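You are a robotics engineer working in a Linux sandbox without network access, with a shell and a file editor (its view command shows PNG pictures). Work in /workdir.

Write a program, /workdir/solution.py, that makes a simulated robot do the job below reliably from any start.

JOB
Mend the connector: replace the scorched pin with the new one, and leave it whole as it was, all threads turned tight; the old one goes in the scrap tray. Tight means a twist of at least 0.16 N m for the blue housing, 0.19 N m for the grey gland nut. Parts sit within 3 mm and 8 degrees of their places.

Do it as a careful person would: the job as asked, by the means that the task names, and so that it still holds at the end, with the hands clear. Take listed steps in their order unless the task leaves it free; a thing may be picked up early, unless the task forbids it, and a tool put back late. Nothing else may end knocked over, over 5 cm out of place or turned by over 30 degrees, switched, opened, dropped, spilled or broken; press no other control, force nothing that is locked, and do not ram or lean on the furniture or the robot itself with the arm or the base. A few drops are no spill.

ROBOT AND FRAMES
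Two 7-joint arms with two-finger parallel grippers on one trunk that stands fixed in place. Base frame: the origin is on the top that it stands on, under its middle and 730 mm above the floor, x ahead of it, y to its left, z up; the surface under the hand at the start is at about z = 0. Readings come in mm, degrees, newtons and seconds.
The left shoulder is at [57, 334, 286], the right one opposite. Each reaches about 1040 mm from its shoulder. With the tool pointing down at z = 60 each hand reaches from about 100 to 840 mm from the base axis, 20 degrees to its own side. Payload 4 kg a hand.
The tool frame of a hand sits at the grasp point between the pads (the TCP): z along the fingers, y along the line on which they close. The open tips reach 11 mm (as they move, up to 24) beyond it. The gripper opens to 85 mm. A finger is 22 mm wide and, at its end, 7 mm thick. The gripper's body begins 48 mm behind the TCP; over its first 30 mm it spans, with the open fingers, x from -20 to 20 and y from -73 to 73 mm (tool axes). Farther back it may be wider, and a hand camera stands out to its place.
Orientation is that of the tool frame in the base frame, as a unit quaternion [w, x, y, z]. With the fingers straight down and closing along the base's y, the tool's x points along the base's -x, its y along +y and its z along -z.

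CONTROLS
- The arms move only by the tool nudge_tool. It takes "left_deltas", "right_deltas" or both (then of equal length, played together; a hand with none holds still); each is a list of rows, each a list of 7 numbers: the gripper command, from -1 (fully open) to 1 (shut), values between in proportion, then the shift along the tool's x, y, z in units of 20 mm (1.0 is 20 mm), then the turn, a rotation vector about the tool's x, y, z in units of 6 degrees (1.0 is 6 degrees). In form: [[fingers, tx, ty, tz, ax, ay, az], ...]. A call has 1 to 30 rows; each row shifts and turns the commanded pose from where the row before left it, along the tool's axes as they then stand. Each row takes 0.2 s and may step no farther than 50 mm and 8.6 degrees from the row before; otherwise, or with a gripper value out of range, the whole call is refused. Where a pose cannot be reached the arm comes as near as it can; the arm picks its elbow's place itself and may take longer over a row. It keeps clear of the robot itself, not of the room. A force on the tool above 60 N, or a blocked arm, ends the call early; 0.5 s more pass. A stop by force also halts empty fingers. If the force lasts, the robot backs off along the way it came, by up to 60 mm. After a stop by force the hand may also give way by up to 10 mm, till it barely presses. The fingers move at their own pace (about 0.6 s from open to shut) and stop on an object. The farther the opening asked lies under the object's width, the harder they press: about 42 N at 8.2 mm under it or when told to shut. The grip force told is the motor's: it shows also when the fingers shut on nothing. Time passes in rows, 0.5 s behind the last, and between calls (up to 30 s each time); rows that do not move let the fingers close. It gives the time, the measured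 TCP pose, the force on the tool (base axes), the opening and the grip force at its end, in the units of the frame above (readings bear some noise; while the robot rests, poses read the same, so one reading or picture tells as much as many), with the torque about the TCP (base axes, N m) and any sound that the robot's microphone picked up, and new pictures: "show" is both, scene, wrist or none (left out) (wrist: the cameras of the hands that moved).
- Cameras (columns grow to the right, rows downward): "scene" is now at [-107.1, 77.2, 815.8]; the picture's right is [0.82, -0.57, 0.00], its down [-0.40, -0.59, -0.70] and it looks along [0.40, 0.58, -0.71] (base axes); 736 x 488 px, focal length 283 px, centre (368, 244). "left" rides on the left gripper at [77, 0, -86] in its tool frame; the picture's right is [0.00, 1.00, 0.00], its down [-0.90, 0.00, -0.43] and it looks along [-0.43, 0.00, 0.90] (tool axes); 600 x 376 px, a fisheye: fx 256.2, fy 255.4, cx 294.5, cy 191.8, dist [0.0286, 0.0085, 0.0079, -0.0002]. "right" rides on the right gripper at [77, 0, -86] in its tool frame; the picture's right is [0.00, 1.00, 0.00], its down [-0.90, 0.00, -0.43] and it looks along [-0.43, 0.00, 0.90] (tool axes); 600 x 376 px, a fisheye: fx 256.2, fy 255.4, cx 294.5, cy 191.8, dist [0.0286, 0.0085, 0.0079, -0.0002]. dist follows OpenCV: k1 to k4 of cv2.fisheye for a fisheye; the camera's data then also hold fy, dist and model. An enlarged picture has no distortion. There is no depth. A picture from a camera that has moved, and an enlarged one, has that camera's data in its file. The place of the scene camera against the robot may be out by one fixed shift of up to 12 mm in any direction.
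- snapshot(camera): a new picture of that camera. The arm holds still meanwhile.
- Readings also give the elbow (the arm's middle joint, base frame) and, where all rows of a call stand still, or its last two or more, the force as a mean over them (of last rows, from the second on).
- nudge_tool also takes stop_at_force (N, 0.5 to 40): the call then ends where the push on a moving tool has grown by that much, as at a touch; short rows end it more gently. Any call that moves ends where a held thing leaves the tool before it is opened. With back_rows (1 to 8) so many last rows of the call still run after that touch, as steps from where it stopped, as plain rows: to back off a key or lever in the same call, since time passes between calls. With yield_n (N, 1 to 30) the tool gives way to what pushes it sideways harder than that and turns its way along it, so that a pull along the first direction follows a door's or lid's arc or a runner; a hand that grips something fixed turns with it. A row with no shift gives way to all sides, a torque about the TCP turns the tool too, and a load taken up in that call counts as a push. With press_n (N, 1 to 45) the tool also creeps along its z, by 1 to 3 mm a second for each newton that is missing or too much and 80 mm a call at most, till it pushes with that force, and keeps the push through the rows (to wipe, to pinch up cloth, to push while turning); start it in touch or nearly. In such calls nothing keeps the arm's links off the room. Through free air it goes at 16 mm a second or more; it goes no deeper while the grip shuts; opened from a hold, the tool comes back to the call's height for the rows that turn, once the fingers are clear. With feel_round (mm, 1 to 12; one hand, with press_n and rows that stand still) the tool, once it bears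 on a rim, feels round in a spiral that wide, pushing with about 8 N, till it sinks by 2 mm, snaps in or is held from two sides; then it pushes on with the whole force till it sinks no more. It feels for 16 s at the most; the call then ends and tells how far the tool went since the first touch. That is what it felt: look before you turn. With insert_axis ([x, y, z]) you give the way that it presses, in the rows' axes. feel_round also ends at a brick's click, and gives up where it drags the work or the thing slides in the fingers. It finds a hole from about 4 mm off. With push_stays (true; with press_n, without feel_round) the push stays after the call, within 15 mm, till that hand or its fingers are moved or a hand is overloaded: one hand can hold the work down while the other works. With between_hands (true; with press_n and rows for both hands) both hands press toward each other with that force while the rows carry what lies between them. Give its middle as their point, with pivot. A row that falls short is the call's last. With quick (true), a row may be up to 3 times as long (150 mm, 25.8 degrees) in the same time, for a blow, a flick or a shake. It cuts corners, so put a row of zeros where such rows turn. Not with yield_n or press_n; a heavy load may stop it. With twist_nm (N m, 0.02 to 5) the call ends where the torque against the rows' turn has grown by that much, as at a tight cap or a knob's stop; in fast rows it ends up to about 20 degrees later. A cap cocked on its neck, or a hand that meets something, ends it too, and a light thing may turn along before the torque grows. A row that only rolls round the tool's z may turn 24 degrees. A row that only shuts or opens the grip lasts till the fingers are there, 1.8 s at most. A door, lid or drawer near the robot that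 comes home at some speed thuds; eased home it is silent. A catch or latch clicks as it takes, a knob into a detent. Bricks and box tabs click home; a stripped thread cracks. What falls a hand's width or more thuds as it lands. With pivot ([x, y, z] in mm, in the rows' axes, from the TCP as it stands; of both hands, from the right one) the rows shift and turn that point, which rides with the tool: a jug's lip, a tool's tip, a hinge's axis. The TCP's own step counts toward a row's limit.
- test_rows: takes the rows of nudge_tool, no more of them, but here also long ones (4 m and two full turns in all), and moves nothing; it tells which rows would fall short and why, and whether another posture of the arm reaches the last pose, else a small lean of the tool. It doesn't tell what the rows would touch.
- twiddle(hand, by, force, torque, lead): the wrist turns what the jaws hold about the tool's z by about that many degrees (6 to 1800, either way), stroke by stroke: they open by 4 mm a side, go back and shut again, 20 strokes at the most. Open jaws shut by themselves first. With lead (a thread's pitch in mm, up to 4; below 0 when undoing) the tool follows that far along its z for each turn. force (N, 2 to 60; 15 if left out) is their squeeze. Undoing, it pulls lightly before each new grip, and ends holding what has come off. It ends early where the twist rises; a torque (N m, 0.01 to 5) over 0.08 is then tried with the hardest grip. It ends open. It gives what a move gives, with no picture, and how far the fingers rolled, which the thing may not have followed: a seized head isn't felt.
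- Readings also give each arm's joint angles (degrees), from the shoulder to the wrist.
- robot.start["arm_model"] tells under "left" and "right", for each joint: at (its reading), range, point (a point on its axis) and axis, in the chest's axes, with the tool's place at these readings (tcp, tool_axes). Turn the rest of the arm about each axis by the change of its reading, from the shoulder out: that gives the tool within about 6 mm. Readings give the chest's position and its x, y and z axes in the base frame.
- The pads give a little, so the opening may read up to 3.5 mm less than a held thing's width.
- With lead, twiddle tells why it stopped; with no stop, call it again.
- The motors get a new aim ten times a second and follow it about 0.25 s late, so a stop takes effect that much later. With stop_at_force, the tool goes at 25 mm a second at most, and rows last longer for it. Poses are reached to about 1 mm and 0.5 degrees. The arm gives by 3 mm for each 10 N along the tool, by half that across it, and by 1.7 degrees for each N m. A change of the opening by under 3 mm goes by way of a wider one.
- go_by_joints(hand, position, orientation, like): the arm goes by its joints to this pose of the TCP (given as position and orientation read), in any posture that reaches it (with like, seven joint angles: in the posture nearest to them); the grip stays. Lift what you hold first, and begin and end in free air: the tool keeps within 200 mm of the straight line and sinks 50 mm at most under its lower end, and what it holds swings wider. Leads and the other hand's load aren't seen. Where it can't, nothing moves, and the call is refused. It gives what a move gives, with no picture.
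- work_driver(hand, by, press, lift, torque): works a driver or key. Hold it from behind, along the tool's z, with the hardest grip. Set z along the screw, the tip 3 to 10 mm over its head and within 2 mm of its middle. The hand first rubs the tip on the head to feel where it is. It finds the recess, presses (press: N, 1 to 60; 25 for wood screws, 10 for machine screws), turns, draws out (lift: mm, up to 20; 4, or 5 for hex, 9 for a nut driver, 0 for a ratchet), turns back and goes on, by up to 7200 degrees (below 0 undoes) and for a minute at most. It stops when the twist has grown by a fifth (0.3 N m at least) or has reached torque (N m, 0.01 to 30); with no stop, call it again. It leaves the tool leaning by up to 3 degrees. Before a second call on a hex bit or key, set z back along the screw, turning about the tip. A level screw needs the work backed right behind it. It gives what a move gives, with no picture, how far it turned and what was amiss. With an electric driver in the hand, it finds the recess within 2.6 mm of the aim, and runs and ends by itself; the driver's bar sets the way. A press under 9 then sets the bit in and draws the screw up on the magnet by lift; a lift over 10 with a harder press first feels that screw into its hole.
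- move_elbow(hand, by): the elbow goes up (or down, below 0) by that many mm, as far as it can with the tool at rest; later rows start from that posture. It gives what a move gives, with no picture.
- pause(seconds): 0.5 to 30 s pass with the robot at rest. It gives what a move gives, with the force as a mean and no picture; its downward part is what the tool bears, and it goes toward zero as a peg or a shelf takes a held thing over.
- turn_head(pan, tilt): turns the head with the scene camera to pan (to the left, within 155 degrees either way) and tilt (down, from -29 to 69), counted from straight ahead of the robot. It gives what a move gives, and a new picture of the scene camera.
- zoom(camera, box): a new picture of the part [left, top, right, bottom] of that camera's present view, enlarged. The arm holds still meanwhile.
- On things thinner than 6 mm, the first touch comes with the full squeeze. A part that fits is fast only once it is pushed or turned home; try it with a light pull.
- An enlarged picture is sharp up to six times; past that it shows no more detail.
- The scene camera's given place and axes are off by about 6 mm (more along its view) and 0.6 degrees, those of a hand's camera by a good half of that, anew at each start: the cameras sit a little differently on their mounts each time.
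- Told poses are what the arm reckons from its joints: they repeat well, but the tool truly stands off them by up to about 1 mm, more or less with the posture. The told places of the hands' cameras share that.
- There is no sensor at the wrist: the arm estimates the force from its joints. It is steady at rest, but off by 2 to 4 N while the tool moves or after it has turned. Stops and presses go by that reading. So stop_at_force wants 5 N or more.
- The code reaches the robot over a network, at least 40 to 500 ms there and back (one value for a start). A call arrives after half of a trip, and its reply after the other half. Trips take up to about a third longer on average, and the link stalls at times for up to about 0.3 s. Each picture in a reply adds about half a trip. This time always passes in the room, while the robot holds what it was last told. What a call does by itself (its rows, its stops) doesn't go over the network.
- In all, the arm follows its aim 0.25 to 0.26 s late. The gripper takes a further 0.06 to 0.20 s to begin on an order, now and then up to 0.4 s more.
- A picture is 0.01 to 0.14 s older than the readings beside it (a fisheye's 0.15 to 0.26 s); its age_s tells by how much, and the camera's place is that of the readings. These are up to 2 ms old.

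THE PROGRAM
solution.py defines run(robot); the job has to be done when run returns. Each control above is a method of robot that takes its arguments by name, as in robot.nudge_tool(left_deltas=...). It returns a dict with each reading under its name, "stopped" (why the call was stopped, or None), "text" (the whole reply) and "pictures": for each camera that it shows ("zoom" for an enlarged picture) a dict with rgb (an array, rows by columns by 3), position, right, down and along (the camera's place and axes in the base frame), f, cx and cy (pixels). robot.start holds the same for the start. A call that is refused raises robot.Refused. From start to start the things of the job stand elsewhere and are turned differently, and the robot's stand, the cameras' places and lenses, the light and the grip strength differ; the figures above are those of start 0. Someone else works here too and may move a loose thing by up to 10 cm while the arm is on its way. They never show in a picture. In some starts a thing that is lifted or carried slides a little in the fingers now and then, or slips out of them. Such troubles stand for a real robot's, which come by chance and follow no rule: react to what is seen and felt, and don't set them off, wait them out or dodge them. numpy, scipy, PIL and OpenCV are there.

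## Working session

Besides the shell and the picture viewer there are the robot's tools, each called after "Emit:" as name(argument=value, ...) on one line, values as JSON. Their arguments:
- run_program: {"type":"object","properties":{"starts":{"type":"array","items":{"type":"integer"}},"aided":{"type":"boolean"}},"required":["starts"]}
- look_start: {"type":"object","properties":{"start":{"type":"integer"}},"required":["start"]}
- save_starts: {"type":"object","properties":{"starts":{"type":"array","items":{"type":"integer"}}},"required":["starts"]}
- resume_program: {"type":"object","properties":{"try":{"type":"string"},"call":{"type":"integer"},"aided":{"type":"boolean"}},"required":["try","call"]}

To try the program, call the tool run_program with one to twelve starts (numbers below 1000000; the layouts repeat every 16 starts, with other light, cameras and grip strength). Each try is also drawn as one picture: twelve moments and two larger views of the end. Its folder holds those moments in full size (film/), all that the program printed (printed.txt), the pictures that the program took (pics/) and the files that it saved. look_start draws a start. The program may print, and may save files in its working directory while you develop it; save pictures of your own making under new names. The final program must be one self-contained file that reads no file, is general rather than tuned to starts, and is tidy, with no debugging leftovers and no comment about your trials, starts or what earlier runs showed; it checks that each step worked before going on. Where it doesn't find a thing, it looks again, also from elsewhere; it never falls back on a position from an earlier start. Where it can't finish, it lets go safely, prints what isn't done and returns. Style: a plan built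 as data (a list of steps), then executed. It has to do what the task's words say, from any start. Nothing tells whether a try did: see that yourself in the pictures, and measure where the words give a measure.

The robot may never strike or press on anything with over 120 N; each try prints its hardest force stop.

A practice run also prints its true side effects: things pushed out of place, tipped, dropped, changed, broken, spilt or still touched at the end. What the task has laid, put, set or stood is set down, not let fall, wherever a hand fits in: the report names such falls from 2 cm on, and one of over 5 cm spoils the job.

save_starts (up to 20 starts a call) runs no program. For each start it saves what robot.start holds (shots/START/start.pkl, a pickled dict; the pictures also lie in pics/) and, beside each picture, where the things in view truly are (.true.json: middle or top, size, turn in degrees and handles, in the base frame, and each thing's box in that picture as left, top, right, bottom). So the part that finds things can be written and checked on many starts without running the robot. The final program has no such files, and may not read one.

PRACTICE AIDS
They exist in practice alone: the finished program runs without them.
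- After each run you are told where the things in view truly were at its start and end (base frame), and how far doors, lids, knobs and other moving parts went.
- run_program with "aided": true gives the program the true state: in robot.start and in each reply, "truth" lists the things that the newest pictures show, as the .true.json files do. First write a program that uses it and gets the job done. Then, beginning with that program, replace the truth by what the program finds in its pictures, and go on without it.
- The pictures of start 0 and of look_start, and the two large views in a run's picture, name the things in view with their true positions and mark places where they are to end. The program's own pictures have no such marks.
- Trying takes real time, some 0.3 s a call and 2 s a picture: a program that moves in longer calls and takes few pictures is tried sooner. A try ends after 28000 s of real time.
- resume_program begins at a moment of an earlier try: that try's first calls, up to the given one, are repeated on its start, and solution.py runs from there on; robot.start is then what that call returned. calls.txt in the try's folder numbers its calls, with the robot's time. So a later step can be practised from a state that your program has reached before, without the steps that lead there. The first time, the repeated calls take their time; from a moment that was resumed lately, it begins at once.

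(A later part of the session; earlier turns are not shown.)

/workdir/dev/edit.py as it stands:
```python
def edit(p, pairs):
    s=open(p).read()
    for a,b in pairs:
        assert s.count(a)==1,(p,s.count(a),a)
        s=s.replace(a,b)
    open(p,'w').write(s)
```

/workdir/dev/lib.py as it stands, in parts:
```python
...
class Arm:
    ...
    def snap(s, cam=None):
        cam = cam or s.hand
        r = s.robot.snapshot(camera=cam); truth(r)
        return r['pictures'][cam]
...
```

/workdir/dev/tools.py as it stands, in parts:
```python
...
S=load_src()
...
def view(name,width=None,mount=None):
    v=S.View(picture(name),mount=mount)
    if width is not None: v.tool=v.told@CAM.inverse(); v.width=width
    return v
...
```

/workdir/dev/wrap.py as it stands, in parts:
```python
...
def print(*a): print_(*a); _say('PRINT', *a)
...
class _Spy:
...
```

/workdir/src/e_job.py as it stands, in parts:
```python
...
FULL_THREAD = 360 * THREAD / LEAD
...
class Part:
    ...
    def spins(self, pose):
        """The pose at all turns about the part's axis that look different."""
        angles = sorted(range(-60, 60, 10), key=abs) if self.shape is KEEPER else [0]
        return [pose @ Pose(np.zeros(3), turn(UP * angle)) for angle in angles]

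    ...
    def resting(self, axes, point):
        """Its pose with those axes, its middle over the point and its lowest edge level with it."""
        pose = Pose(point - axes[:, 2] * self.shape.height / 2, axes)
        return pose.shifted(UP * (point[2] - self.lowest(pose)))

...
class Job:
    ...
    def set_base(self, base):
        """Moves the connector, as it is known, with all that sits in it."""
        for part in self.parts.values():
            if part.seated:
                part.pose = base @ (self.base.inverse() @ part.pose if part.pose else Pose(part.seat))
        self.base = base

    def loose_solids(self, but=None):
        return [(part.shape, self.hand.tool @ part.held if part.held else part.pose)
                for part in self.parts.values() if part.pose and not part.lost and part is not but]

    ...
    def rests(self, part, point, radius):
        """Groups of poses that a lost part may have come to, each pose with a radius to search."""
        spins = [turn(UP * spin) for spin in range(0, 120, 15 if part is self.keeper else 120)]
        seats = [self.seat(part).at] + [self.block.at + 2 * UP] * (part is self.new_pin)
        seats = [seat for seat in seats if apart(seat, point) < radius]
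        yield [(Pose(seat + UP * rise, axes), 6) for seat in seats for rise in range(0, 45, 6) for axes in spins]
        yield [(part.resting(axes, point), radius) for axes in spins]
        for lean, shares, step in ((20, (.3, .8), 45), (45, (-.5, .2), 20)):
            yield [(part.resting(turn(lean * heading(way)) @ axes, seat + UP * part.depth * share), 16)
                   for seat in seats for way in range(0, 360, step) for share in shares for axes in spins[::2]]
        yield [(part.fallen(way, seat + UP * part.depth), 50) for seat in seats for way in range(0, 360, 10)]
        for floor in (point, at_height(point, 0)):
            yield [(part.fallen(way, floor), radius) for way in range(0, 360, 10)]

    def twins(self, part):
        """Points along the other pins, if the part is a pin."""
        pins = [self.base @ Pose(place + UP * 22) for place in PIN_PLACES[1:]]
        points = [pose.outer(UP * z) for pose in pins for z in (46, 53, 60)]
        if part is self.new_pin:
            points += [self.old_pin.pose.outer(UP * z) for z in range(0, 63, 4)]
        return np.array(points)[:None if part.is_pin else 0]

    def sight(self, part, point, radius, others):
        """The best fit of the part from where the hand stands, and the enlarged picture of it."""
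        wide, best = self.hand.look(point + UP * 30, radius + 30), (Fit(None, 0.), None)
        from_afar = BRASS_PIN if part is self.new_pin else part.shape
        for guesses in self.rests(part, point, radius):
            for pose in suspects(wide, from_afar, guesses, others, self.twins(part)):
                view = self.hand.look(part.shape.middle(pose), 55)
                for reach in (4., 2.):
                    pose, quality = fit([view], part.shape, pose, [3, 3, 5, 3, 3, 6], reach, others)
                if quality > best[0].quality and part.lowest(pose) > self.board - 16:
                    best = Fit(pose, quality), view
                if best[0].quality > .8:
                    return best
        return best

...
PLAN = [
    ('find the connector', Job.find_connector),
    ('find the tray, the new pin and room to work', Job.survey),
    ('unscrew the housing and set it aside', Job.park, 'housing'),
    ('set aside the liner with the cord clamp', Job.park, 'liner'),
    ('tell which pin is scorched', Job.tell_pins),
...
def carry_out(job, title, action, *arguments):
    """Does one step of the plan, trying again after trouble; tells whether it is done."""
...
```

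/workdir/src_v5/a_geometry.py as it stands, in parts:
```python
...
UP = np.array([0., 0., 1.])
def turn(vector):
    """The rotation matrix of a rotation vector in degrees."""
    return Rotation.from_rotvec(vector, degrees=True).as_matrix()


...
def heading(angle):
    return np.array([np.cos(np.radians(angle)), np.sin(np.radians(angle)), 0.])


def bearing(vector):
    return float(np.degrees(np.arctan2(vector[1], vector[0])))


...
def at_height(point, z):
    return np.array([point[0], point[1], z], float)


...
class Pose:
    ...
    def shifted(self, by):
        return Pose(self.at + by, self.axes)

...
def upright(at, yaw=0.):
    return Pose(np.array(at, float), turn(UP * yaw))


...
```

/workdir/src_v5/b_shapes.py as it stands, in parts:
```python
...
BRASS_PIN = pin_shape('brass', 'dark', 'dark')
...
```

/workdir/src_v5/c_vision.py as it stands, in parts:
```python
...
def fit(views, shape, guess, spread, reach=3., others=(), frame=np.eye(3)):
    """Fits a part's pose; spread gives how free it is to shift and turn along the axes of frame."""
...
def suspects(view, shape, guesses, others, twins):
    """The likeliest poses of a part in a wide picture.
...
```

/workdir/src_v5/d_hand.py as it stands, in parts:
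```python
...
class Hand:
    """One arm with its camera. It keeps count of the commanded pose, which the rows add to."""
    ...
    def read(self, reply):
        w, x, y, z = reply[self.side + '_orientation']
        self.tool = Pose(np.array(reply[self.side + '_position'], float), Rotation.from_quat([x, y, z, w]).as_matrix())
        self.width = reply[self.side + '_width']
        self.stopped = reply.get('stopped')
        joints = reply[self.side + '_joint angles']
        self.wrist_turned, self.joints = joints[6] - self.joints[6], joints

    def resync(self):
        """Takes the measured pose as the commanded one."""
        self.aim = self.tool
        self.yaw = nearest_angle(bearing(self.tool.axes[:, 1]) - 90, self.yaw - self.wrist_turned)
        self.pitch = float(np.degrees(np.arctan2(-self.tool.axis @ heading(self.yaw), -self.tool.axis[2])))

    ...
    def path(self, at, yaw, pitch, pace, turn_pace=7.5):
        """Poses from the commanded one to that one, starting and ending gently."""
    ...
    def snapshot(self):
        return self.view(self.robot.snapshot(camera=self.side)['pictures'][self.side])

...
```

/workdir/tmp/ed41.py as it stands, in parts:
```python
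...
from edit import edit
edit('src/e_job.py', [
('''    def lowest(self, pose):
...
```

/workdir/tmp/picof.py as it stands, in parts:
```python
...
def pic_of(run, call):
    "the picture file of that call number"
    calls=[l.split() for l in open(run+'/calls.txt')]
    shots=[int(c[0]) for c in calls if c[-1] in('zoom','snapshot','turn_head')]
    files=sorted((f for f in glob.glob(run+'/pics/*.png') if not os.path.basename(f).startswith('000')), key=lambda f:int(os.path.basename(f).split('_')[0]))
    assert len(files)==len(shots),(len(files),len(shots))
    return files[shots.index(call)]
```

```bash
cd /workdir && for d in 013_start6 016_start12 017_start3; do echo == $d; grep -B5 -A5 "left the tool" runs/$d/log.txt | cut -c1-200; done; ls runs | wc -l; ls runs | cut -c1-3 | uniq -c | tr '\n' ' '
```

```text
== 013_start6
[settle] t=336.1 p=[562.9, 668.3, 68.1] yaw=-135.4 tilt=[0.1 0.3] f=[0.2, 0.9, -0.7] mz=-0.01 w=80.3 gf=0.1 j7=-16.5
[settle] t=337.4 p=[563.4, 668.1, 68.2] yaw=-135.0 tilt=[-0.  -0.3] f=[1.1, 0.0, -0.9] mz=-0.06 w=80.3 gf=0.1 j7=-16.7
[settle] t=338.6 p=[563.1, 668.1, 67.7] yaw=-135.0 tilt=[-0.  -0.3] f=[-0.7, 1.8, -0.9] mz=0.0 w=80.3 gf=0.0 j7=-16.7
[grip blue housing] t=340.6 p=[563.1, 667.8, 68.3] yaw=-134.8 tilt=[-0.1 -0.1] f=[0.8, 1.0, 0.1] mz=-0.03 w=54.9 gf=40.3 j7=-16.7
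[lift] t=344.5 p=[562.9, 667.6, 128.9] yaw=-134.8 tilt=[ 0.3 -0. ] f=[-0.7, 2.1, 1.2] mz=-0.14 w=0.0 gf=31.9 j7=-16.0 STOP
     >> stopped in row 10 (left hand): the held thing left the tool; the commanded pose is now the measured one
   T lifted blue housing [560.0, 673.0, 49.0] 37.0 0 rel [ 1.6 -6.1 79.9]
   T lifted grey gland nut [560.0, 673.0, 87.0] 37.0 0 rel [ 1.7 -6.  41.9]
[go] t=347.1 p=[562.8, 667.9, 195.0] yaw=-134.8 tilt=[ 0.3 -0. ] f=[1.4, 0.6, -0.9] mz=-0.25 w=0.0 gf=32.0 j7=-15.2
[carry] t=350.0 p=[399.8, 548.8, 194.8] yaw=-135.0 tilt=[ 0.3 -0. ] f=[0.1, 3.3, 1.1] mz=-0.13 w=0.0 gf=31.9 j7=-16.6
[go] t=351.6 p=[399.9, 548.1, 191.9] yaw=-135.0 tilt=[ 0.2 -0.2] f=[2.4, 2.5, 0.9] mz=-0.09 w=0.0 gf=31.7 j7=-16.7
== 016_start12
   T undone grey gland nut [400.0, 548.0, 151.0] -94.0 0 rel [  0.5  -0.1 -18.8]
[lift] t=64.3 p=[400.1, 547.6, 197.2] yaw=-24.6 tilt=[-0.  -0.1] f=[0.8, 1.2, -0.9] mz=-0.26 w=54.4 gf=0.3 j7=-141.9
   T lifted blue housing [399.0, 552.0, 113.0] -109.0 5 rel [ 2.9  3.7 84.2]
   T lifted grey gland nut [399.0, 555.0, 151.0] -109.0 5 rel [ 4.1  6.4 46.2]
[carry] t=65.5 p=[400.8, 548.3, 196.3] yaw=-24.6 tilt=[-0.  -0.1] f=[1.5, 1.1, 0.3] mz=-0.23 w=0.0 gf=31.4 j7=-141.8 STOP
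     >> stopped in row 2 (left hand): the held thing left the tool; the commanded pose is now the measured one
[pause] t=68.2 p=[400.8, 548.2, 196.4] yaw=-24.6 tilt=[-0.  -0.1] f=[1.5, 1.6, 0.3] mz=-0.23 w=0.0 gf=31.1 j7=-141.8
   T lost black cord clamp [399.0, 548.0, 119.0] -139.0 0 rel [ 1.6 -0.8 77.4]
   T lost blue housing [400.0, 548.0, 111.0] -108.0 0 rel [ 0.7 -0.3 85.4]
   T lost grey gland nut [400.0, 548.0, 149.0] -108.0 0 rel [ 0.7 -0.4 47.4]
[go] t=70.0 p=[400.4, 547.9, 256.7] yaw=-24.6 tilt=[0. 0.] f=[1.9, 1.9, 0.4] mz=-0.13 w=85.2 gf=0.0 j7=-138.4
== 017_start3
[go] t=168.4 p=[403.3, 559.5, 128.9] yaw=-105.0 tilt=[-0.  -0.2] f=[-1.0, -0.9, 0.6] mz=-0.1 w=21.8 gf=0.0 j7=-78.1
[go] t=170.1 p=[403.2, 560.1, 103.9] yaw=-105.0 tilt=[-0.  -0.2] f=[-0.9, -0.3, -0.1] mz=-0.06 w=21.8 gf=0.1 j7=-79.9
[settle] t=171.1 p=[404.2, 560.4, 104.0] yaw=-105.0 tilt=[0. 0.] f=[-2.7, -1.1, -0.6] mz=-0.14 w=21.8 gf=0.1 j7=-80.6
[grip scorched pin] t=172.5 p=[403.2, 560.6, 104.6] yaw=-105.0 tilt=[-0.2  0. ] f=[-3.9, -0.8, -0.3] mz=-0.15 w=8.8 gf=43.6 j7=-80.5
[go] t=174.8 p=[403.8, 559.9, 135.7] yaw=-105.1 tilt=[0. 0.] f=[-1.0, -0.2, 1.0] mz=0.01 w=0.0 gf=35.0 j7=-77.2 STOP
     >> stopped in row 7 (left hand): the held thing left the tool; the commanded pose is now the measured one
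[pause] t=177.4 p=[403.7, 560.0, 135.7] yaw=-105.0 tilt=[0. 0.] f=[-1.0, -0.3, 0.9] mz=0.0 w=0.0 gf=35.2 j7=-77.2
   T lost scorched pin [404.0, 560.0, 63.0] -132.0 0 rel [ 0.1  0.3 72.7]
[go] t=179.3 p=[404.0, 559.6, 195.6] yaw=-105.1 tilt=[0.1 0.1] f=[-0.5, -0.8, 0.7] mz=-0.06 w=84.7 gf=0.1 j7=-72.6
EVENT lost scorched pin [404.0, 560.0, 63.0] 0
[go] t=181.2 p=[403.9, 560.0, 249.7] yaw=-105.1 tilt=[0.1 0.1] f=[-0.7, -0.6, 0.1] mz=-0.31 w=84.7 gf=0.0 j7=-68.9
144
      1 002       1 003       1 004       1 005       1 006       1 007       1 008       1 009       1 010       1 011       1 012       6 013       1 014       1 015      12 016       4 017       1 018       1 019       6 020       1 021       1 022       1 023       4 024      12 025       4 026       4 027       4 028       4 029       4 030       4 031       4 032       6 033      12 034       1 035       4 036       4 037       6 038       5 039      12 040       4 041 
```

```bash
cd /workdir && cat > tmp/ed42.py <<'E'
import sys; sys.path.insert(0,'dev')
from edit import edit
edit('src/e_job.py', [
('''        for lean, shares, step in ((20, (.3, .8), 45), (45, (-.5, .2), 20)):
            yield [(part.resting(turn(lean * heading(way)) @ axes, seat + UP * part.depth * share), 16)
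                   for seat in seats for way in range(0, 360, step) for share in shares for axes in spins[::2]]
''','''        for leans, shares in (((10, 20, 30), (0, .2, .4, .6, .8, 1)), ((45,), (-.5, -.15, .2, .6))):
            tilts = [turn(lean * heading(way)) for lean in leans for way in range(0, 360, max(600 // lean, 20))]
            yield [(part.resting(tilt @ axes, seat + UP * part.depth * share), 19)
                   for seat, tilt, share, axes in product(seats, tilts, shares, spins[::2])]
'''),
('''                for reach in (4., 2.):
                    pose, quality = fit([view], part.shape, pose, [3, 3, 5, 3, 3, 6], reach, others)
''','''                for reach in (4., 3., 2.):
                    pose, quality = fit([view], part.shape, pose, [3, 3, 5, 4, 4, 6], reach, others)
'''),
])
E
python3 tmp/ed42.py
cat > tmp/s43.py <<'E'
import sys,re,glob,time,types; sys.path[:0]=['/workdir/dev','/workdir/tmp']
from tools import *; from picof import pic_of
r='runs/041_start43'
L=open(r+'/log.txt').read().split('\n')
m=[l for l in L if 'CAL' in l][-1]; v=re.findall(r'\[([^\]]*)\]',m); a=lambda s:np.array([float(x) for x in s.split(',')]); print(m)
mount=S.Pose(a(v[0]),S.turn(a(v[1])))
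J=S.Job(None); J.set_base(S.upright(a(v[2])-S.UP*56,35)); J.block=S.upright(np.array([354,424,10.])); J.new_pin.pose=J.block.shifted(2*S.UP)
p=J.housing; p.lost=True
others=[(S.BASE,J.base),(S.BLOCK,J.block),*J.loose_solids(p)]
ims=[]
for c in (73,105,141,176):
    vw=view(pic_of(r,c),84.7,mount)
    for k,gs in enumerate(J.rests(p,S.at_height(p.middle,10),125)):
        if k not in (2,3): continue
        t=time.time(); su=S.suspects(vw,p.shape,gs,others,J.twins(p)); t=time.time()-t
        for pose in su:
            g=pose
            for reach in (4.,3.,2.): pose,q=S.fit([vw],p.shape,pose,[3,3,5,4,4,6],reach,others)
            print(c,k,len(gs),f'{t:.1f}s',np.round(g.at),round(g.lean),round(S.bearing(g.axis)),'->',np.round(pose.at),round(pose.lean),round(S.bearing(pose.axis)),round(q,2))
E
python3 tmp/s43.py
```

```text
   CAL [0.22, -2.66, 8.95] [0.07, 0.04, 0.01] [399.28, 548.47, 66.7] 0.87
73 2 216 1.6s [401. 552.  76.] 20 60 -> [402. 551.  76.] 20 60 0.94
73 2 216 1.6s [404. 552.  88.] 20 60 -> [402. 551.  76.] 20 60 0.94
73 2 216 1.6s [385. 571.  80.] 30 -10 -> [388. 570.  80.] 29 -11 0.43
73 2 216 1.6s [397. 548. 105.] 30 50 -> [401. 552.  98.] 24 51 0.36
73 2 216 1.6s [399. 548. 117.] 30 50 -> [400. 550. 117.] 29 51 0.34
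73 3 72 0.6s [376. 555.  55.] 45 10 -> [378. 558.  53.] 44 8 0.31
73 3 72 0.6s [409. 567.  55.] 45 -150 -> [410. 567.  57.] 44 -149 0.38
73 3 72 0.6s [382. 549.  98.] 45 30 -> [381. 548.  95.] 46 29 0.35
73 3 72 0.6s [407. 571.  55.] 45 -130 -> [406. 571.  56.] 45 -124 0.31
73 3 72 0.6s [394. 525.  77.] 45 70 -> [396. 526.  79.] 44 70 0.4
105 2 216 2.2s [401. 552.  76.] 20 60 -> [400. 551.  76.] 20 59 0.91
105 2 216 2.2s [393. 552.  88.] 20 60 -> [391. 553.  83.] 22 47 0.51
105 2 216 2.2s [389. 559. 109.] 10 90 -> [388. 558. 108.] 11 90 0.37
105 2 216 2.2s [398. 545. 101.] 20 90 -> [398. 546. 103.] 19 92 0.32
105 2 216 2.2s [393. 559.  93.] 30 -70 -> [392. 558.  89.] 33 -63 0.36
105 3 72 0.8s [389. 549.  55.] 45 30 -> [388. 547.  56.] 45 32 0.4
105 3 72 0.8s [373. 543.  77.] 45 30 -> [377. 544.  72.] 41 32 0.32
105 3 72 0.8s [424. 548.  55.] 45 170 -> [425. 548.  53.] 44 169 0.38
105 3 72 0.8s [415. 528.  55.] 45 130 -> [415. 527.  53.] 45 130 0.35
105 3 72 0.8s [394. 561.  55.] 45 -70 -> [396. 557.  51.] 42 -68 0.31
141 2 216 2.3s [401. 550.  76.] 20 60 -> [402. 549.  76.] 21 60 0.88
141 2 216 2.3s [399. 541.  88.] 20 60 -> [397. 539.  86.] 25 59 0.55
141 2 216 2.3s [400. 554.  71.] 10 30 -> [403. 553.  71.] 8 32 0.4
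141 2 216 2.3s [400. 546.  71.] 10 -30 -> [399. 547.  67.] 10 -26 0.42
141 2 216 2.3s [402. 542.  84.] 10 -30 -> [402. 541.  85.] 9 -21 0.38
141 3 72 0.7s [398. 538.  77.] 45 70 -> [401. 538.  78.] 43 75 0.39
141 3 72 0.7s [398. 538.  55.] 45 70 -> [397. 541.  54.] 41 64 0.47
141 3 72 0.7s [411. 574.  55.] 45 -110 -> [412. 575.  55.] 46 -111 0.47
141 3 72 0.7s [402. 573.  55.] 45 -90 -> [406. 572.  58.] 45 -94 0.41
141 3 72 0.7s [385. 537.  77.] 45 50 -> [388. 540.  78.] 37 49 0.33
176 2 216 2.0s [404. 550.  76.] 20 60 -> [404. 548.  77.] 21 64 0.78
176 2 216 2.0s [406. 545.  88.] 20 60 -> [404. 548.  77.] 21 64 0.78
176 2 216 2.0s [400. 551. 101.] 20 30 -> [402. 548. 101.] 21 42 0.35
176 2 216 2.0s [401. 556. 113.] 20 0 -> [397. 556. 115.] 24 -1 0.41
176 2 216 2.0s [387. 566.  80.] 30 -10 -> [387. 562.  81.] 30 -1 0.39
176 3 72 0.5s [407. 530.  55.] 45 90 -> [407. 533.  50.] 41 91 0.42
176 3 72 0.5s [394. 527.  77.] 45 70 -> [394. 531.  77.] 40 64 0.38
176 3 72 0.5s [398. 518.  98.] 45 70 -> [397. 517.  99.] 46 71 0.23
176 3 72 0.5s [415. 543.  77.] 45 130 -> [420. 542.  80.] 53 135 0.47
176 3 72 0.5s [400. 553.  55.] 45 -130 -> [402. 553.  53.] 46 -133 0.33
```

```bash
cd /workdir && cat > tmp/s43b.py <<'E'
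exec(open('tmp/s43.py').read().split('ims=[]')[0])
rng=np.random.default_rng(0)
from itertools import product
from multiprocessing import Pool
views={c:view(pic_of(r,c),84.7,mount) for c in (73,105,141,176)}
def one(a):
    c,dl,dw,dz=a; vw=views[c]; seat=J.seat(p).at
    tilts=[S.turn((lean+dl)*S.heading(way+dw)) for lean in (10,20,30) for way in range(0,360,max(600//lean,20))]
    gs=[(p.resting(t,seat+S.UP*(p.depth*s+dz)),19) for t,s in product(tilts,(0,.2,.4,.6,.8,1))]
    su=S.suspects(vw,p.shape,gs,others,J.twins(p)); out=[]
    for reaches,sp in (((4,3,2),[3,3,5,4,4,6]),((6,4,2),[3,3,5,4,4,6]),((6,4,2),[5,5,8,6,6,6]),((7,5,3,2),[5,5,8,6,6,6])):
        best=0
        for pose in su:
            for reach in reaches: pose,q=S.fit([vw],p.shape,pose,sp,reach,others)
            best=max(best,q)
        out.append(best)
    return out
args=[(c,rng.uniform(-5,5),rng.uniform(-15,15),rng.uniform(-6,6)) for c in views for _ in range(8)]
with Pool(8) as P: res=np.array(P.map(one,args))
print(np.round(res,2)); print((res>.75).mean(0))
E
nproc; OMP_NUM_THREADS=1 python3 tmp/s43b.py
```

```text
2
   CAL [0.22, -2.66, 8.95] [0.07, 0.04, 0.01] [399.28, 548.47, 66.7] 0.87
[[0.94 0.94 0.93 0.93]
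 [0.72 0.73 0.94 0.94]
 [0.73 0.94 0.94 0.94]
 [0.72 0.72 0.73 0.94]
 [0.93 0.94 0.94 0.94]
 [0.73 0.73 0.74 0.73]
 [0.94 0.94 0.94 0.94]
 [0.94 0.93 0.94 0.94]
 [0.52 0.54 0.91 0.91]
 [0.49 0.48 0.9  0.9 ]
 [0.91 0.91 0.91 0.91]
 [0.91 0.91 0.91 0.91]
 [0.48 0.51 0.52 0.52]
 [0.9  0.9  0.9  0.9 ]
 [0.9  0.9  0.91 0.91]
 [0.9  0.9  0.91 0.91]
 [0.88 0.88 0.89 0.88]
 [0.88 0.88 0.89 0.88]
 [0.88 0.88 0.88 0.88]
 [0.88 0.88 0.89 0.89]
 [0.88 0.88 0.89 0.88]
 [0.86 0.86 0.89 0.89]
 [0.88 0.88 0.88 0.88]
 [0.76 0.87 0.88 0.89]
 [0.86 0.8  0.78 0.79]
 [0.78 0.78 0.78 0.78]
 [0.8  0.79 0.79 0.79]
 [0.79 0.79 0.78 0.78]
 [0.79 0.79 0.79 0.78]
 [0.5  0.79 0.77 0.79]
 [0.87 0.8  0.79 0.79]
 [0.87 0.78 0.78 0.78]]
[0.75    0.8125  0.90625 0.9375 ]
```

```bash
cd /workdir && cat > tmp/ed43.py <<'E'
import sys; sys.path.insert(0,'dev')
from edit import edit
edit('src/e_job.py', [
('''                for reach in (4., 3., 2.):
                    pose, quality = fit([view], part.shape, pose, [3, 3, 5, 4, 4, 6], reach, others)
''','''                for reach in np.geomspace(3 * part.grid, 2, 4):
                    pose, quality = fit([view], part.shape, pose, spread, reach, others)
'''),
('''        from_afar = BRASS_PIN if part is self.new_pin else part.shape
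''','''        from_afar = BRASS_PIN if part is self.new_pin else part.shape
        spread = [*part.grid * np.array([2.2, 2.2, 3.5, 2.5, 2.5]), 6]
'''),
])
E
python3 tmp/ed43.py
cat > dev/resume43.py <<'E'

# ======== development: go on from a slip-out of the housing
def run(robot):
    global _JOB
    r = _Spy(robot); snap = robot.snapshot(camera='left'); r.start = {**robot.start, 'pictures': snap['pictures']}
    job = _JOB = Job(r); hand = job.hand = Hand(r, 'left')
    hand.mount = Pose(np.array([0.22, -2.66, 8.95]), turn(np.array([0.07, 0.04, 0.01])))
    hand.yaw, hand.easy_yaw, hand.easy_joints = -210., -145., [-55, 20, -30, *hand.joints[3:6], 0.]; hand.resync()
    job.set_base(upright(np.array([399.28, 548.47, 10.7]), 35))
    job.housing.seated, job.housing.lost, job.thread_left, job.housing.facing = False, True, FULL_THREAD, 35.
    for number, step in enumerate(PLAN[1:]):
        if not carry_out(job, *step):
            carry_out(job, 'let go', Job.give_up); print('Not done', step[0]); return
    print('done')
ATTEMPTS = 5
E
./build.sh dev/wrap.py dev/resume43.py; sed -n 66,72p runs/041_start43/calls.txt
```

```text
1657 solution.py
66 145.1 s nudge_tool
67 145.2 s zoom
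68 147.4 s nudge_tool
69 149.6 s pause
70 150.4 s nudge_tool
71 153.4 s nudge_tool
72 154.9 s nudge_tool
```

Emit:
resume_program(try="041_start43", call=70)

```text
start 43: the program ran to its end; ended at 616 s after 249 calls; force stops 0; side effects: none; picture: runs/042_start43/film.png
truly, at the start (base frame, mm): new pin middle [354.0, 424.0, 43.0], turned -135.0 degrees; black cord clamp middle [400.0, 548.0, 119.0], turned -135.0 degrees; blue shroud middle [399.0, 548.0, 49.0], turned -135.0 degrees; blue housing middle [400.0, 548.0, 105.0], turned -135.0 degrees; grey gland nut middle [400.0, 548.0, 143.0], turned -135.0 degrees; scrap top [251.0, 470.0, 14.0], turned -135.0 degrees; steel holder middle [400.0, 548.0, 28.0], turned -135.0 degrees; repair work board middle [400.0, 548.0, 20.0], turned -135.0 degrees; switch bar leaflet middle [513.0, -103.0, 133.0], turned -135.0 degrees; frame rest middle [410.0, 0.0, 5.0], turned -135.0 degrees; grey back box middle [346.0, 64.0, 13.0], turned -135.0 degrees; white face plate middle [332.0, -78.0, 15.0], turned -135.0 degrees; black grid middle [488.0, 78.0, 15.0], turned -135.0 degrees; black skirt ring middle [509.0, 431.0, 14.0], turned -135.0 degrees; scrap tray middle [251.0, 470.0, 21.0], turned -135.0 degrees; cream dimmer knob middle [247.0, -71.0, 8.0], turned -135.0 degrees
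truly, at the end (base frame, mm): new pin middle [403.0, 561.0, 63.0], turned -141.0 degrees; blue pin middle [386.0, 546.0, 63.0], turned -139.0 degrees; green pin middle [407.0, 538.0, 63.0], turned -139.0 degrees; black cord clamp middle [399.0, 548.0, 119.0], turned -135.0 degrees; blue shroud middle [399.0, 548.0, 49.0], turned -141.0 degrees; blue housing middle [399.0, 548.0, 105.0], turned -100.0 degrees; grey gland nut middle [399.0, 548.0, 143.0], turned -100.0 degrees; scorched pin middle [252.0, 474.0, 19.0], turned 152.0 degrees; scrap top [251.0, 469.0, 14.0], turned -135.0 degrees; steel holder middle [399.0, 548.0, 28.0], turned -141.0 degrees; repair work board middle [399.0, 548.0, 20.0], turned -135.0 degrees; switch bar leaflet middle [513.0, -103.0, 133.0], turned -135.0 degrees; black skirt ring middle [509.0, 431.0, 14.0], turned -135.0 degrees; scrap tray middle [251.0, 469.0, 21.0], turned -135.0 degrees; brass lamp shell middle [460.0, 382.0, 13.0], turned -135.0 degrees; frame rest middle [410.0, 0.0, 5.0], turned -135.0 degrees
done
```

```bash
cd /workdir && head -110 runs/042_start43/log.txt | cut -c1-220; awk '/STEP screw the housing tight/{f=1} f' runs/042_start43/log.txt | cut -c1-260
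```

```text
STEP find the tray, the new pin and room to work
#1 move<fly_over<survey t=154 p=[399.9, 548.4, 240.4] yaw=80 pit=0.1 f=[0.0, -1.0, 0.0] w=0.0 j=[-76, 31, -66, 103] 
#2 snapshot<survey<<module> snapshot 
#3 move<fly_over<survey t=158 p=[399.9, 548.6, 240.8] yaw=-190 pit=0.0 f=[1.0, -1.0, -0.0] w=0.0 j=[-63, 22, -41, 27] 
#4 snapshot<survey<<module> snapshot 
#5 move<fly_over<survey t=162 p=[400.0, 548.1, 240.7] yaw=-100 pit=-0.1 f=[0.0, 0.0, -0.0] w=0.0 j=[-48, 18, -20, -53] 
#6 snapshot<survey<<module> snapshot 
#7 move<fly_over<survey t=165 p=[399.5, 548.4, 240.7] yaw=-10 pit=-0.1 f=[0.0, -1.0, 1.0] w=0.0 j=[-36, 17, -5, -138] 
#8 snapshot<survey<<module> snapshot 
#9 move<fly_over<survey t=175 p=[354.3, 422.5, 168.0] yaw=-145 pit=0.0 f=[-1.0, -1.0, -0.0] w=0.0 j=[-45, 14, -32, -29] 
#10 look<remeasure<survey zoom 
      fit NEW_PIN x4 q=0.97 at=[354.3, 425.6, 12.7] yaw=-0.0 lean=0.8 hand=[1.3, -1.7, 155.1]
STEP unscrew the housing and set it aside
#11 feel<rise<overview<search<park t=178 p=[354.4, 423.1, 225.1] yaw=-145 pit=0.1 f=[-0.0, 0.0, 0.0] w=0.0 j=[-47, 8, -33, -23] 
#12 move<fly_over<overview<search<park t=181 p=[399.2, 548.3, 224.9] yaw=-145 pit=0.0 f=[1.0, 1.0, -0.0] w=0.0 j=[-54, 20, -29, -13] 
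#13 fingers<overview<search<park t=182 p=[399.7, 548.5, 225.0] yaw=-145 pit=0.0 f=[0.0, 2.0, 0.0] w=84.7 j=[-54, 20, -29, -13] 
#14 look<sight<search<park zoom 
   SUSPECTS HOUSING 8 [404.0, 553.0, 110.0] L0 w0 0s
#15 look<sight<search<park zoom 
      fit HOUSING x4 q=0.26 at=[404.2, 556.8, 63.0] yaw=0.0 lean=3.6 hand=[8.0, -3.4, 161.9]
   SUSPECTS HOUSING 1 [401.0, 566.0, 54.0] L0 w0 | [499.0, 470.0, 54.0] L0 w0 | [437.0, 417.0, 54.0] L0 w0 0s
#16 look<sight<search<park zoom 
      fit HOUSING x4 q=0.42 at=[394.6, 560.1, 19.0] yaw=-0.5 lean=8.2 hand=[1.9, -11.7, 205.9]
#17 look<sight<search<park zoom 
      fit HOUSING x4 q=0.48 at=[498.1, 469.9, 5.1] yaw=-0.0 lean=0.5 hand=[34.9, 121.7, 219.5]
#18 look<sight<search<park zoom 
      fit HOUSING x4 q=0.42 at=[437.8, 415.5, 10.5] yaw=-0.0 lean=1.0 hand=[-45.7, 131.6, 214.1]
   SUSPECTS HOUSING 216 [409.0, 565.0, 117.0] L20 w60 | [413.0, 565.0, 129.0] L20 w60 | [407.0, 567.0, 118.0] L30 w-10 | [411.0, 565.0, 143.0] L30 w50 | [413.0, 565.0, 155.0] L30 w50 1s
#19 look<sight<search<park zoom 
      fit HOUSING x4 q=0.98 at=[402.4, 550.5, 76.3] yaw=-1.5 lean=20.0 hand=[3.0, 0.7, 148.6]
#20 move<fly_over<overview<search<park t=190 p=[410.0, 563.5, 225.4] yaw=-65 pit=-0.2 f=[1.0, 0.0, 0.0] w=84.7 j=[-42, 20, -11, -84] 
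#21 look<search<park zoom 
   LOCATE HOUSING q=0.93 mid=[408.9, 563.4, 116.0] lean=20 way=58
#22 reaches<fallen_grips<grasp_fallen<take<park test_rows every row is in reach
#23 reaches<fallen_grips<grasp_fallen<take<park test_rows every row is in reach
#24 reaches<fallen_grips<grasp_fallen<take<park test_rows every row is in reach
#25 reaches<fallen_grips<grasp_fallen<take<park test_rows every row is in reach
#26 fingers<grasp_fallen<take<park t=192 p=[410.0, 563.5, 225.4] yaw=-65 pit=-0.2 f=[1.0, 1.0, 0.0] w=71.9 j=[-42, 20, -11, -84] 
#27 move<fly_over<grasp_fallen<take<park t=195 p=[410.9, 565.9, 164.1] yaw=-122 pit=-20.0 f=[0.0, 0.0, 0.0] w=71.9 j=[-53, 39, -24, -29] 
#28 feel<lower<grasp_fallen<take<park t=197 p=[410.9, 565.6, 132.3] yaw=-122 pit=-20.0 f=[1.0, 1.0, -1.0] w=71.9 j=[-53, 42, -25, -30] 
#29 feel<grasp_fallen<take<park t=199 p=[411.6, 566.1, 124.0] yaw=-122 pit=-20.0 f=[0.0, 0.0, 1.0] w=71.9 j=[-53, 43, -24, -30] 
#30 fingers<close_on<grasp_fallen<take<park t=200 p=[411.7, 566.1, 124.0] yaw=-122 pit=-20.0 f=[0.0, 0.0, 0.0] w=53.9 j=[-53, 43, -24, -30] 
#31 feel<take<park t=204 p=[411.1, 565.8, 203.1] yaw=-122 pit=-20.3 f=[-0.0, 0.0, -0.0] w=53.9 j=[-53, 37, -25, -29] 
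#32 look<check_hold<take<park zoom 
      fit HOUSING x1 q=0.94 at=[401.2, 551.6, 155.0] yaw=-1.7 lean=20.2 hand=[-0.5, -0.3, 51.0]
#33 move<fly_over<put<park t=206 p=[411.0, 565.9, 223.4] yaw=-122 pit=-20.3 f=[0.0, 0.0, -1.0] w=53.9 j=[-53, 36, -25, -29] 
#34 move<fly_over<put<park t=209 p=[511.5, 660.0, 223.6] yaw=-145 pit=-0.1 f=[1.0, 0.0, -1.0] w=53.9 j=[-50, 40, -28, -11] 
#35 look<check_hold<put<park zoom 
      fit HOUSING x1 q=0.95 at=[510.6, 660.4, 173.0] yaw=-22.9 lean=0.7 hand=[-0.6, -0.3, 50.9]
#36 move<put<park t=210 p=[511.3, 660.1, 224.0] yaw=-145 pit=-0.1 f=[1.0, 0.0, -1.0] w=53.9 j=[-50, 40, -28, -11] 
#37 feel<put<park t=217 p=[511.7, 659.7, 106.5] yaw=-145 pit=-0.1 f=[-1.0, -0.0, 1.0] w=53.9 j=[-50, 47, -25, -14] 
#38 feel<put<park t=220 p=[511.5, 659.6, 67.8] yaw=-145 pit=-0.1 f=[-1.0, 0.0, 0.0] w=53.9 j=[-49, 50, -24, -15] 
#39 feel<put<park t=221 p=[512.0, 660.5, 62.5] yaw=-145 pit=-0.0 f=[-1.0, -2.0, 6.0] w=53.9 j=[-49, 51, -25, -16] 
#40 look<check_hold<put<park zoom 
      fit HOUSING x1 q=0.89 at=[511.7, 660.7, 11.5] yaw=-22.9 lean=0.8 hand=[-0.5, -0.3, 50.9]
#41 fingers<let_go<put<park t=223 p=[511.8, 660.4, 62.6] yaw=-145 pit=-0.1 f=[1.0, -1.0, -1.0] w=71.9 j=[-49, 51, -25, -16] 
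#42 move<let_go<put<park t=226 p=[511.5, 659.9, 121.1] yaw=-145 pit=-0.1 f=[1.0, 0.0, -2.0] w=71.9 j=[-50, 46, -26, -14] 
#43 look<remeasure<put<park zoom 
      fit HOUSING x4 q=0.99 at=[511.7, 661.3, 11.2] yaw=-22.9 lean=0.4 hand=[0.7, -0.8, 109.7]
STEP set aside the liner with the cord clamp
#44 move<fly_over<hover<grasp<take t=228 p=[511.3, 659.7, 159.7] yaw=-145 pit=-0.1 f=[1.0, -0.0, -2.0] w=71.9 j=[-50, 43, -26, -13] 
#45 move<fly_over<hover<grasp<take t=230 p=[399.5, 548.8, 159.7] yaw=-145 pit=-0.1 f=[1.0, 1.0, -2.0] w=71.9 j=[-55, 26, -30, -18] 
#46 fingers<hover<grasp<take<park t=231 p=[399.6, 548.8, 159.7] yaw=-145 pit=-0.1 f=[1.0, 1.0, -2.0] w=62.1 j=[-55, 26, -30, -18] 
#47 look<remeasure<hover<grasp<take<park zoom 
      fit BASE x1 q=0.89 at=[399.8, 548.8, 10.7] yaw=35.0 lean=0.0 hand=[-0.2, 0.4, 149.0]
      fit LINER x4 q=0.91 at=[400.1, 550.7, 83.7] yaw=35.0 lean=0.8 hand=[1.0, -0.8, 76.0]
#48 move<grasp<take<park t=233 p=[400.5, 551.3, 159.9] yaw=-145 pit=-0.1 f=[0.0, 0.0, -2.0] w=62.1 j=[-55, 26, -30, -18] 
#49 feel<lower<grasp<take<park t=236 p=[400.8, 550.7, 113.1] yaw=-145 pit=-0.1 f=[1.0, -1.0, 0.0] w=62.1 j=[-52, 31, -27, -20] 
#50 settle<grasp<take<park t=236 p=[400.2, 551.3, 113.4] yaw=-145 pit=-0.0 f=[0.0, -0.0, 0.0] w=62.1 j=[-53, 31, -28, -21] 
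#51 settle<grasp<take<park t=238 p=[400.2, 550.3, 112.6] yaw=-145 pit=-0.1 f=[-0.0, -0.0, 0.0] w=62.1 j=[-53, 31, -28, -21] 
#52 fingers<close_on<grasp<take<park t=239 p=[400.2, 550.2, 112.6] yaw=-145 pit=-0.1 f=[-1.0, 0.0, 1.0] w=40.3 j=[-53, 31, -28, -21] 
#53 feel<take<park t=242 p=[400.0, 550.1, 149.7] yaw=-145 pit=-0.1 f=[0.0, -1.0, -1.0] w=40.3 j=[-54, 27, -29, -18] 
#54 look<check_hold<take<park zoom 
      fit LINER x1 q=0.95 at=[399.4, 551.0, 121.7] yaw=35.1 lean=0.5 hand=[-0.5, -0.4, 28.2]
#55 move<fly_over<put<park t=244 p=[400.0, 550.3, 170.8] yaw=-145 pit=-0.1 f=[1.0, -0.0, -0.0] w=40.3 j=[-55, 25, -30, -17] 
#56 move<fly_over<put<park t=246 p=[521.1, 572.3, 170.9] yaw=-205 pit=0.0 f=[1.0, -0.0, -1.0] w=40.3 j=[-51, 42, -43, 29] 
#57 look<check_hold<put<park zoom 
      fit LINER x1 q=0.91 at=[520.2, 572.6, 142.3] yaw=-25.2 lean=0.7 hand=[-0.5, -0.4, 28.2]
#58 move<put<park t=247 p=[520.6, 572.3, 170.8] yaw=-205 pit=-0.0 f=[2.0, 0.0, -1.0] w=40.3 j=[-51, 42, -43, 29] 
#59 feel<put<park t=254 p=[520.5, 572.6, 54.1] yaw=-205 pit=0.0 f=[0.0, -1.0, 1.0] w=40.3 j=[-49, 51, -38, 23] 
#60 feel<put<park t=255 p=[520.2, 571.8, 42.0] yaw=-205 pit=0.0 f=[0.0, -0.0, 0.0] w=40.3 j=[-49, 52, -37, 23] 
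#61 feel<put<park t=257 p=[520.6, 572.3, 39.4] yaw=-205 pit=0.0 f=[0.0, 0.0, 1.0] w=40.3 j=[-48, 52, -37, 23] stopped in row 4 (left hand): the force on the tool changed by as much as was asked
#62 look<check_hold<put<park zoom 
      fit LINER x1 q=0.96 at=[520.1, 573.3, 11.0] yaw=-25.1 lean=0.4 hand=[-0.5, -0.4, 28.2]
#63 fingers<let_go<put<park t=258 p=[520.6, 572.4, 39.4] yaw=-205 pit=0.0 f=[0.0, 1.0, 0.0] w=62.3 j=[-48, 52, -37, 23] 
#64 move<let_go<put<park t=260 p=[520.1, 571.9, 86.4] yaw=-205 pit=0.0 f=[-2.0, 0.0, -0.0] w=62.3 j=[-50, 48, -39, 25] 
#65 look<remeasure<put<park zoom 
      fit LINER x4 q=0.97 at=[520.1, 572.8, 10.4] yaw=-25.1 lean=0.6 hand=[-0.3, -0.8, 75.7]
STEP tell which pin is scorched
#66 move<fly_over<tell_pins t=262 p=[520.1, 572.1, 139.2] yaw=-205 pit=0.0 f=[-1.0, 1.0, -2.0] w=62.3 j=[-50, 44, -41, 28] 
#67 move<fly_over<tell_pins t=265 p=[400.0, 549.1, 145.3] yaw=-145 pit=0.1 f=[-0.0, 0.0, -1.0] w=62.3 j=[-54, 28, -30, -20] 
#68 fingers<tell_pins t=266 p=[400.2, 549.1, 145.1] yaw=-145 pit=0.0 f=[-1.0, 1.0, -1.0] w=62.3 j=[-54, 28, -30, -20] 
#69 look<tell_pins<<module> zoom 
      fit mix x15 q=0.66 at=[399.8, 548.5, 10.7] yaw=74.7 lean=0.0 hand=[-1.2, 0.5, 134.0]
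STEP set aside the pin keeper
#70 move<fly_over<hover<grasp<take t=270 p=[400.9, 549.3, 141.5] yaw=-105 pit=-0.1 f=[0.0, 1.0, -1.0] w=62.3 j=[-46, 26, -18, -52] 
#71 fingers<hover<grasp<take<park t=272 p=[400.9, 549.3, 141.5] yaw=-105 pit=-0.1 f=[0.0, 1.0, -1.0] w=24.4 j=[-46, 26, -18, -52] 
#72 look<remeasure<hover<grasp<take<park zoom 
      fit BASE x1 q=0.90 at=[399.4, 548.7, 10.7] yaw=74.6 lean=0.0 hand=[-1.6, -1.2, 130.8]
      fit KEEPER x48 q=0.93 at=[399.1, 548.1, 79.0] yaw=74.5 lean=0.0 hand=[-2.2, -1.1, 62.5]
#73 move<grasp<take<park t=276 p=[399.9, 548.8, 141.8] yaw=-105 pit=-0.1 f=[0.0, 1.0, -1.0] w=24.4 j=[-46, 26, -18, -52] 
#74 feel<lower<grasp<take<park t=277 p=[399.9, 548.9, 122.0] yaw=-105 pit=-0.1 f=[-0.0, -0.0, 1.0] w=24.4 j=[-45, 28, -17, -52] 
#75 settle<grasp<take<park t=278 p=[399.0, 548.2, 121.8] yaw=-105 pit=0.0 f=[-1.0, -0.0, 1.0] w=24.4 j=[-45, 28, -17, -52] 
#76 fingers<close_on<grasp<take<park t=279 p=[399.1, 548.3, 121.8] yaw=-105 pit=-0.1 f=[-1.0, -0.0, 1.0] w=9.9 j=[-45, 28, -17, -52] 
#77 feel<take<park t=281 p=[399.1, 548.4, 152.5] yaw=-105 pit=-0.1 f=[-1.0, -0.0, -1.0] w=9.9 j=[-47, 25, -19, -52] 
#78 look<check_hold<take<park zoom 
      fit KEEPER x12 q=0.98 at=[399.1, 548.6, 111.2] yaw=74.9 lean=0.0 hand=[-0.5, -0.0, 41.2]
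#79 move<fly_over<put<park t=284 p=[399.2, 548.3, 172.9] yaw=-105 pit=0.0 f=[-2.0, -1.0, -1.0] w=9.9 j=[-47, 23, -19, -51] 
#80 move<fly_over<put<park t=287 p=[424.2, 669.8, 172.5] yaw=-130 pit=0.4 f=[-1.0, 0.0, -1.0] w=9.9 j=[-57, 34, -23, -20] 
#81 look<check_hold<put<park zoom 
STEP screw the housing tight
#206 move<fly_over<hover<surround<tighten_housing t=496 p=[400.5, 549.0, 191.9] yaw=-145 pit=-0.1 f=[1.0, 2.0, -1.0] w=71.9 j=[-52, 22, -26, -13] 
#207 move<fly_over<hover<surround<tighten_housing t=501 p=[400.1, 549.2, 192.0] yaw=-15 pit=-0.2 f=[1.0, 1.0, 0.0] w=71.9 j=[-30, 20, 3, -130] 
#208 look<remeasure<hover<surround<tighten_housin zoom 
      fit HOUSING x12 q=0.92 at=[398.5, 549.0, 73.7] yaw=73.6 lean=0.3 hand=[1.1, -1.6, 118.2]
#209 fingers<surround<tighten_housing t=504 p=[400.2, 549.2, 192.0] yaw=-15 pit=-0.2 f=[1.0, 1.0, 1.0] w=71.9 j=[-30, 20, 3, -130] 
#210 move<surround<tighten_housing t=505 p=[398.9, 550.0, 191.9] yaw=-15 pit=-0.2 f=[1.0, 2.0, 1.0] w=71.9 j=[-30, 20, 3, -130] 
#211 feel<lower<surround<tighten_housing t=508 p=[399.1, 549.6, 126.2] yaw=-15 pit=-0.1 f=[1.0, -1.0, 2.0] w=71.9 j=[-30, 26, 3, -129] 
#212 settle<surround<tighten_housing t=509 p=[398.0, 548.8, 126.4] yaw=-15 pit=-0.2 f=[0.0, -2.0, 1.0] w=71.9 j=[-30, 26, 3, -128] 
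#213 fingers<tighten_housing t=511 p=[397.9, 548.4, 126.6] yaw=-15 pit=-0.2 f=[-0.0, -2.0, 3.0] w=54.5 j=[-30, 26, 3, -129] 
#214 twist<tighten_housing t=517 p=[401.0, 546.5, 125.1] yaw=-230 pit=0.3 f=[2.0, -0.0, 3.0] w=54.5 j=[-69, 38, -55, 44] 
#215 twist<tighten_housing t=518 p=[400.7, 546.6, 125.1] yaw=-232 pit=0.8 f=[8.0, -7.0, 3.0] w=54.5 j=[-69, 39, -55, 47] 
#216 fingers<wind<tighten_housing t=520 p=[400.7, 546.4, 125.0] yaw=-233 pit=0.6 f=[0.0, -1.0, -0.0] w=71.9 j=[-69, 39, -55, 47] 
#217 move<wind<tighten_housing t=526 p=[395.2, 550.7, 123.0] yaw=-17 pit=-0.2 f=[-1.0, -2.0, 0.0] w=71.9 j=[-31, 26, 2, -127] 
#218 move<wind<tighten_housing t=528 p=[400.9, 546.4, 123.1] yaw=-15 pit=-0.2 f=[-1.0, -2.0, 0.0] w=71.9 j=[-30, 26, 3, -129] 
#219 settle<wind<tighten_housing t=529 p=[398.3, 548.8, 123.1] yaw=-15 pit=-0.2 f=[-0.0, -1.0, 1.0] w=71.9 j=[-30, 26, 3, -129] 
#220 fingers<tighten_housing t=530 p=[398.3, 548.4, 123.4] yaw=-15 pit=-0.1 f=[-3.0, -3.0, 2.0] w=54.8 j=[-30, 26, 3, -129] 
#221 twist<tighten_housing t=537 p=[400.7, 546.9, 121.7] yaw=-230 pit=0.2 f=[2.0, -2.0, 0.0] w=54.8 j=[-68, 38, -54, 45] 
#222 twist<tighten_housing t=538 p=[400.5, 547.0, 121.7] yaw=-232 pit=0.4 f=[6.0, -7.0, 1.0] w=54.8 j=[-69, 39, -55, 46] 
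#223 fingers<wind<tighten_housing t=540 p=[400.6, 546.8, 121.7] yaw=-232 pit=0.3 f=[0.0, -1.0, -0.0] w=71.9 j=[-69, 39, -55, 46] 
#224 move<wind<tighten_housing t=546 p=[397.2, 550.2, 120.2] yaw=-17 pit=-0.4 f=[0.0, -0.0, 1.0] w=71.9 j=[-30, 26, 3, -126] 
#225 move<wind<tighten_housing t=547 p=[400.2, 547.0, 122.9] yaw=-15 pit=0.2 f=[-0.0, 0.0, 1.0] w=71.9 j=[-29, 26, 4, -129] 
#226 settle<wind<tighten_housing t=548 p=[399.3, 548.9, 122.8] yaw=-15 pit=0.0 f=[-0.0, 0.0, 1.0] w=71.9 j=[-29, 26, 4, -129] 
#227 settle<wind<tighten_housing t=549 p=[398.3, 548.5, 123.2] yaw=-15 pit=0.0 f=[-1.0, 0.0, 1.0] w=71.9 j=[-29, 26, 4, -129] 
#228 fingers<tighten_housing t=551 p=[398.2, 548.4, 123.3] yaw=-15 pit=-0.2 f=[-1.0, -0.0, 1.0] w=54.8 j=[-29, 26, 4, -128] 
#229 twist<tighten_housing t=558 p=[400.3, 547.2, 121.4] yaw=-230 pit=0.1 f=[5.0, -2.0, 0.0] w=54.8 j=[-68, 38, -53, 45] 
#230 twist<tighten_housing t=559 p=[400.2, 547.2, 121.4] yaw=-232 pit=0.1 f=[2.0, -3.0, 3.0] w=54.8 j=[-68, 39, -54, 47] 
#231 fingers<wind<tighten_housing t=561 p=[400.1, 547.2, 121.3] yaw=-232 pit=0.2 f=[-0.0, -0.0, 1.0] w=72.5 j=[-68, 39, -54, 47] 
#232 move<wind<tighten_housing t=567 p=[398.6, 548.4, 120.1] yaw=-17 pit=0.0 f=[0.0, -2.0, 3.0] w=72.5 j=[-28, 26, 6, -126] 
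#233 move<wind<tighten_housing t=568 p=[398.4, 548.9, 119.9] yaw=-15 pit=-0.1 f=[0.0, -2.0, 3.0] w=72.5 j=[-28, 26, 6, -127] 
#234 twiddle<twist_tight<tighten_housing t=574 p=[398.7, 548.8, 119.8] yaw=-55 pit=0.0 f=[-1.0, -2.0, 2.0] w=66.4 j=[-29, 26, 4, -89] fingers rolled: 40.0 | strokes: 1
#235 twiddle<twist_tight<tighten_housing t=587 p=[398.8, 548.4, 119.6] yaw=-58 pit=-0.1 f=[-0.0, -1.0, 1.0] w=66.4 j=[-29, 26, 5, -85] fingers rolled: 27.0 | strokes: 2 | stopped: the twist at the wrist rose to the torque asked for
#236 fingers<twist_tight<tighten_housing t=588 p=[398.8, 548.4, 119.6] yaw=-58 pit=-0.1 f=[-0.0, -1.0, 1.0] w=72.5 j=[-29, 26, 5, -85] 
#237 move<fly_over<hover<twist_tight<tighten_hous t=590 p=[398.1, 548.6, 185.1] yaw=-58 pit=-0.1 f=[-1.0, -2.0, 2.0] w=72.5 j=[-28, 20, 6, -85] 
#238 look<remeasure<hover<twist_tight<tighten_hou zoom 
      fit HOUSING x12 q=0.88 at=[397.8, 550.1, 67.8] yaw=73.6 lean=0.7 hand=[0.5, -0.4, 117.3]
STEP screw the gland nut tight
#239 move<fly_over<hover<surround<tighten_nut t=594 p=[397.5, 549.8, 186.4] yaw=-15 pit=-0.0 f=[-1.0, -2.0, 2.0] w=72.5 j=[-20, 20, 17, -124] 
#240 look<remeasure<hover<surround<tighten_nut zoom 
      fit HOUSING x12 q=0.91 at=[397.7, 548.9, 68.0] yaw=73.6 lean=0.0 hand=[-1.2, -1.4, 118.1]
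#241 fingers<surround<tighten_nut t=596 p=[397.4, 549.9, 186.2] yaw=-15 pit=-0.0 f=[-1.0, -2.0, 2.0] w=52.5 j=[-20, 20, 17, -124] 
#242 move<surround<tighten_nut t=596 p=[397.4, 549.9, 186.2] yaw=-15 pit=-0.0 f=[-1.0, -2.0, 2.0] w=52.5 j=[-20, 20, 17, -124] 
#243 feel<lower<surround<tighten_nut t=598 p=[397.5, 549.1, 161.0] yaw=-15 pit=-0.0 f=[0.0, 1.0, 1.0] w=52.5 j=[-22, 22, 14, -124] 
#244 twiddle<twist_tight<tighten_nut t=610 p=[397.1, 548.8, 161.1] yaw=-23 pit=0.1 f=[0.0, 0.0, 1.0] w=51.9 j=[-23, 22, 13, -116] fingers rolled: 7.0 | strokes: 2 | stopped: the twist at the wrist rose to the torque asked for
#245 fingers<twist_tight<tighten_nut t=612 p=[397.1, 548.8, 161.0] yaw=-23 pit=0.1 f=[0.0, 0.0, 0.0] w=71.9 j=[-23, 22, 13, -116] 
#246 move<fly_over<hover<twist_tight<tighten_nut t=613 p=[396.6, 549.0, 186.0] yaw=-23 pit=0.1 f=[2.0, 1.0, 0.0] w=71.9 j=[-22, 20, 14, -117] 
#247 look<remeasure<hover<twist_tight<tighten_nut zoom 
      fit HOUSING x12 q=0.89 at=[397.8, 549.1, 68.2] yaw=73.6 lean=0.0 hand=[-2.0, -0.0, 117.8]
STEP stand clear
#248 move<stand_clear t=616 p=[397.1, 548.8, 290.7] yaw=-23 pit=0.1 f=[1.0, 1.0, -0.0] w=71.9 j=[-21, 14, 15, -119] 
PRINT done
```

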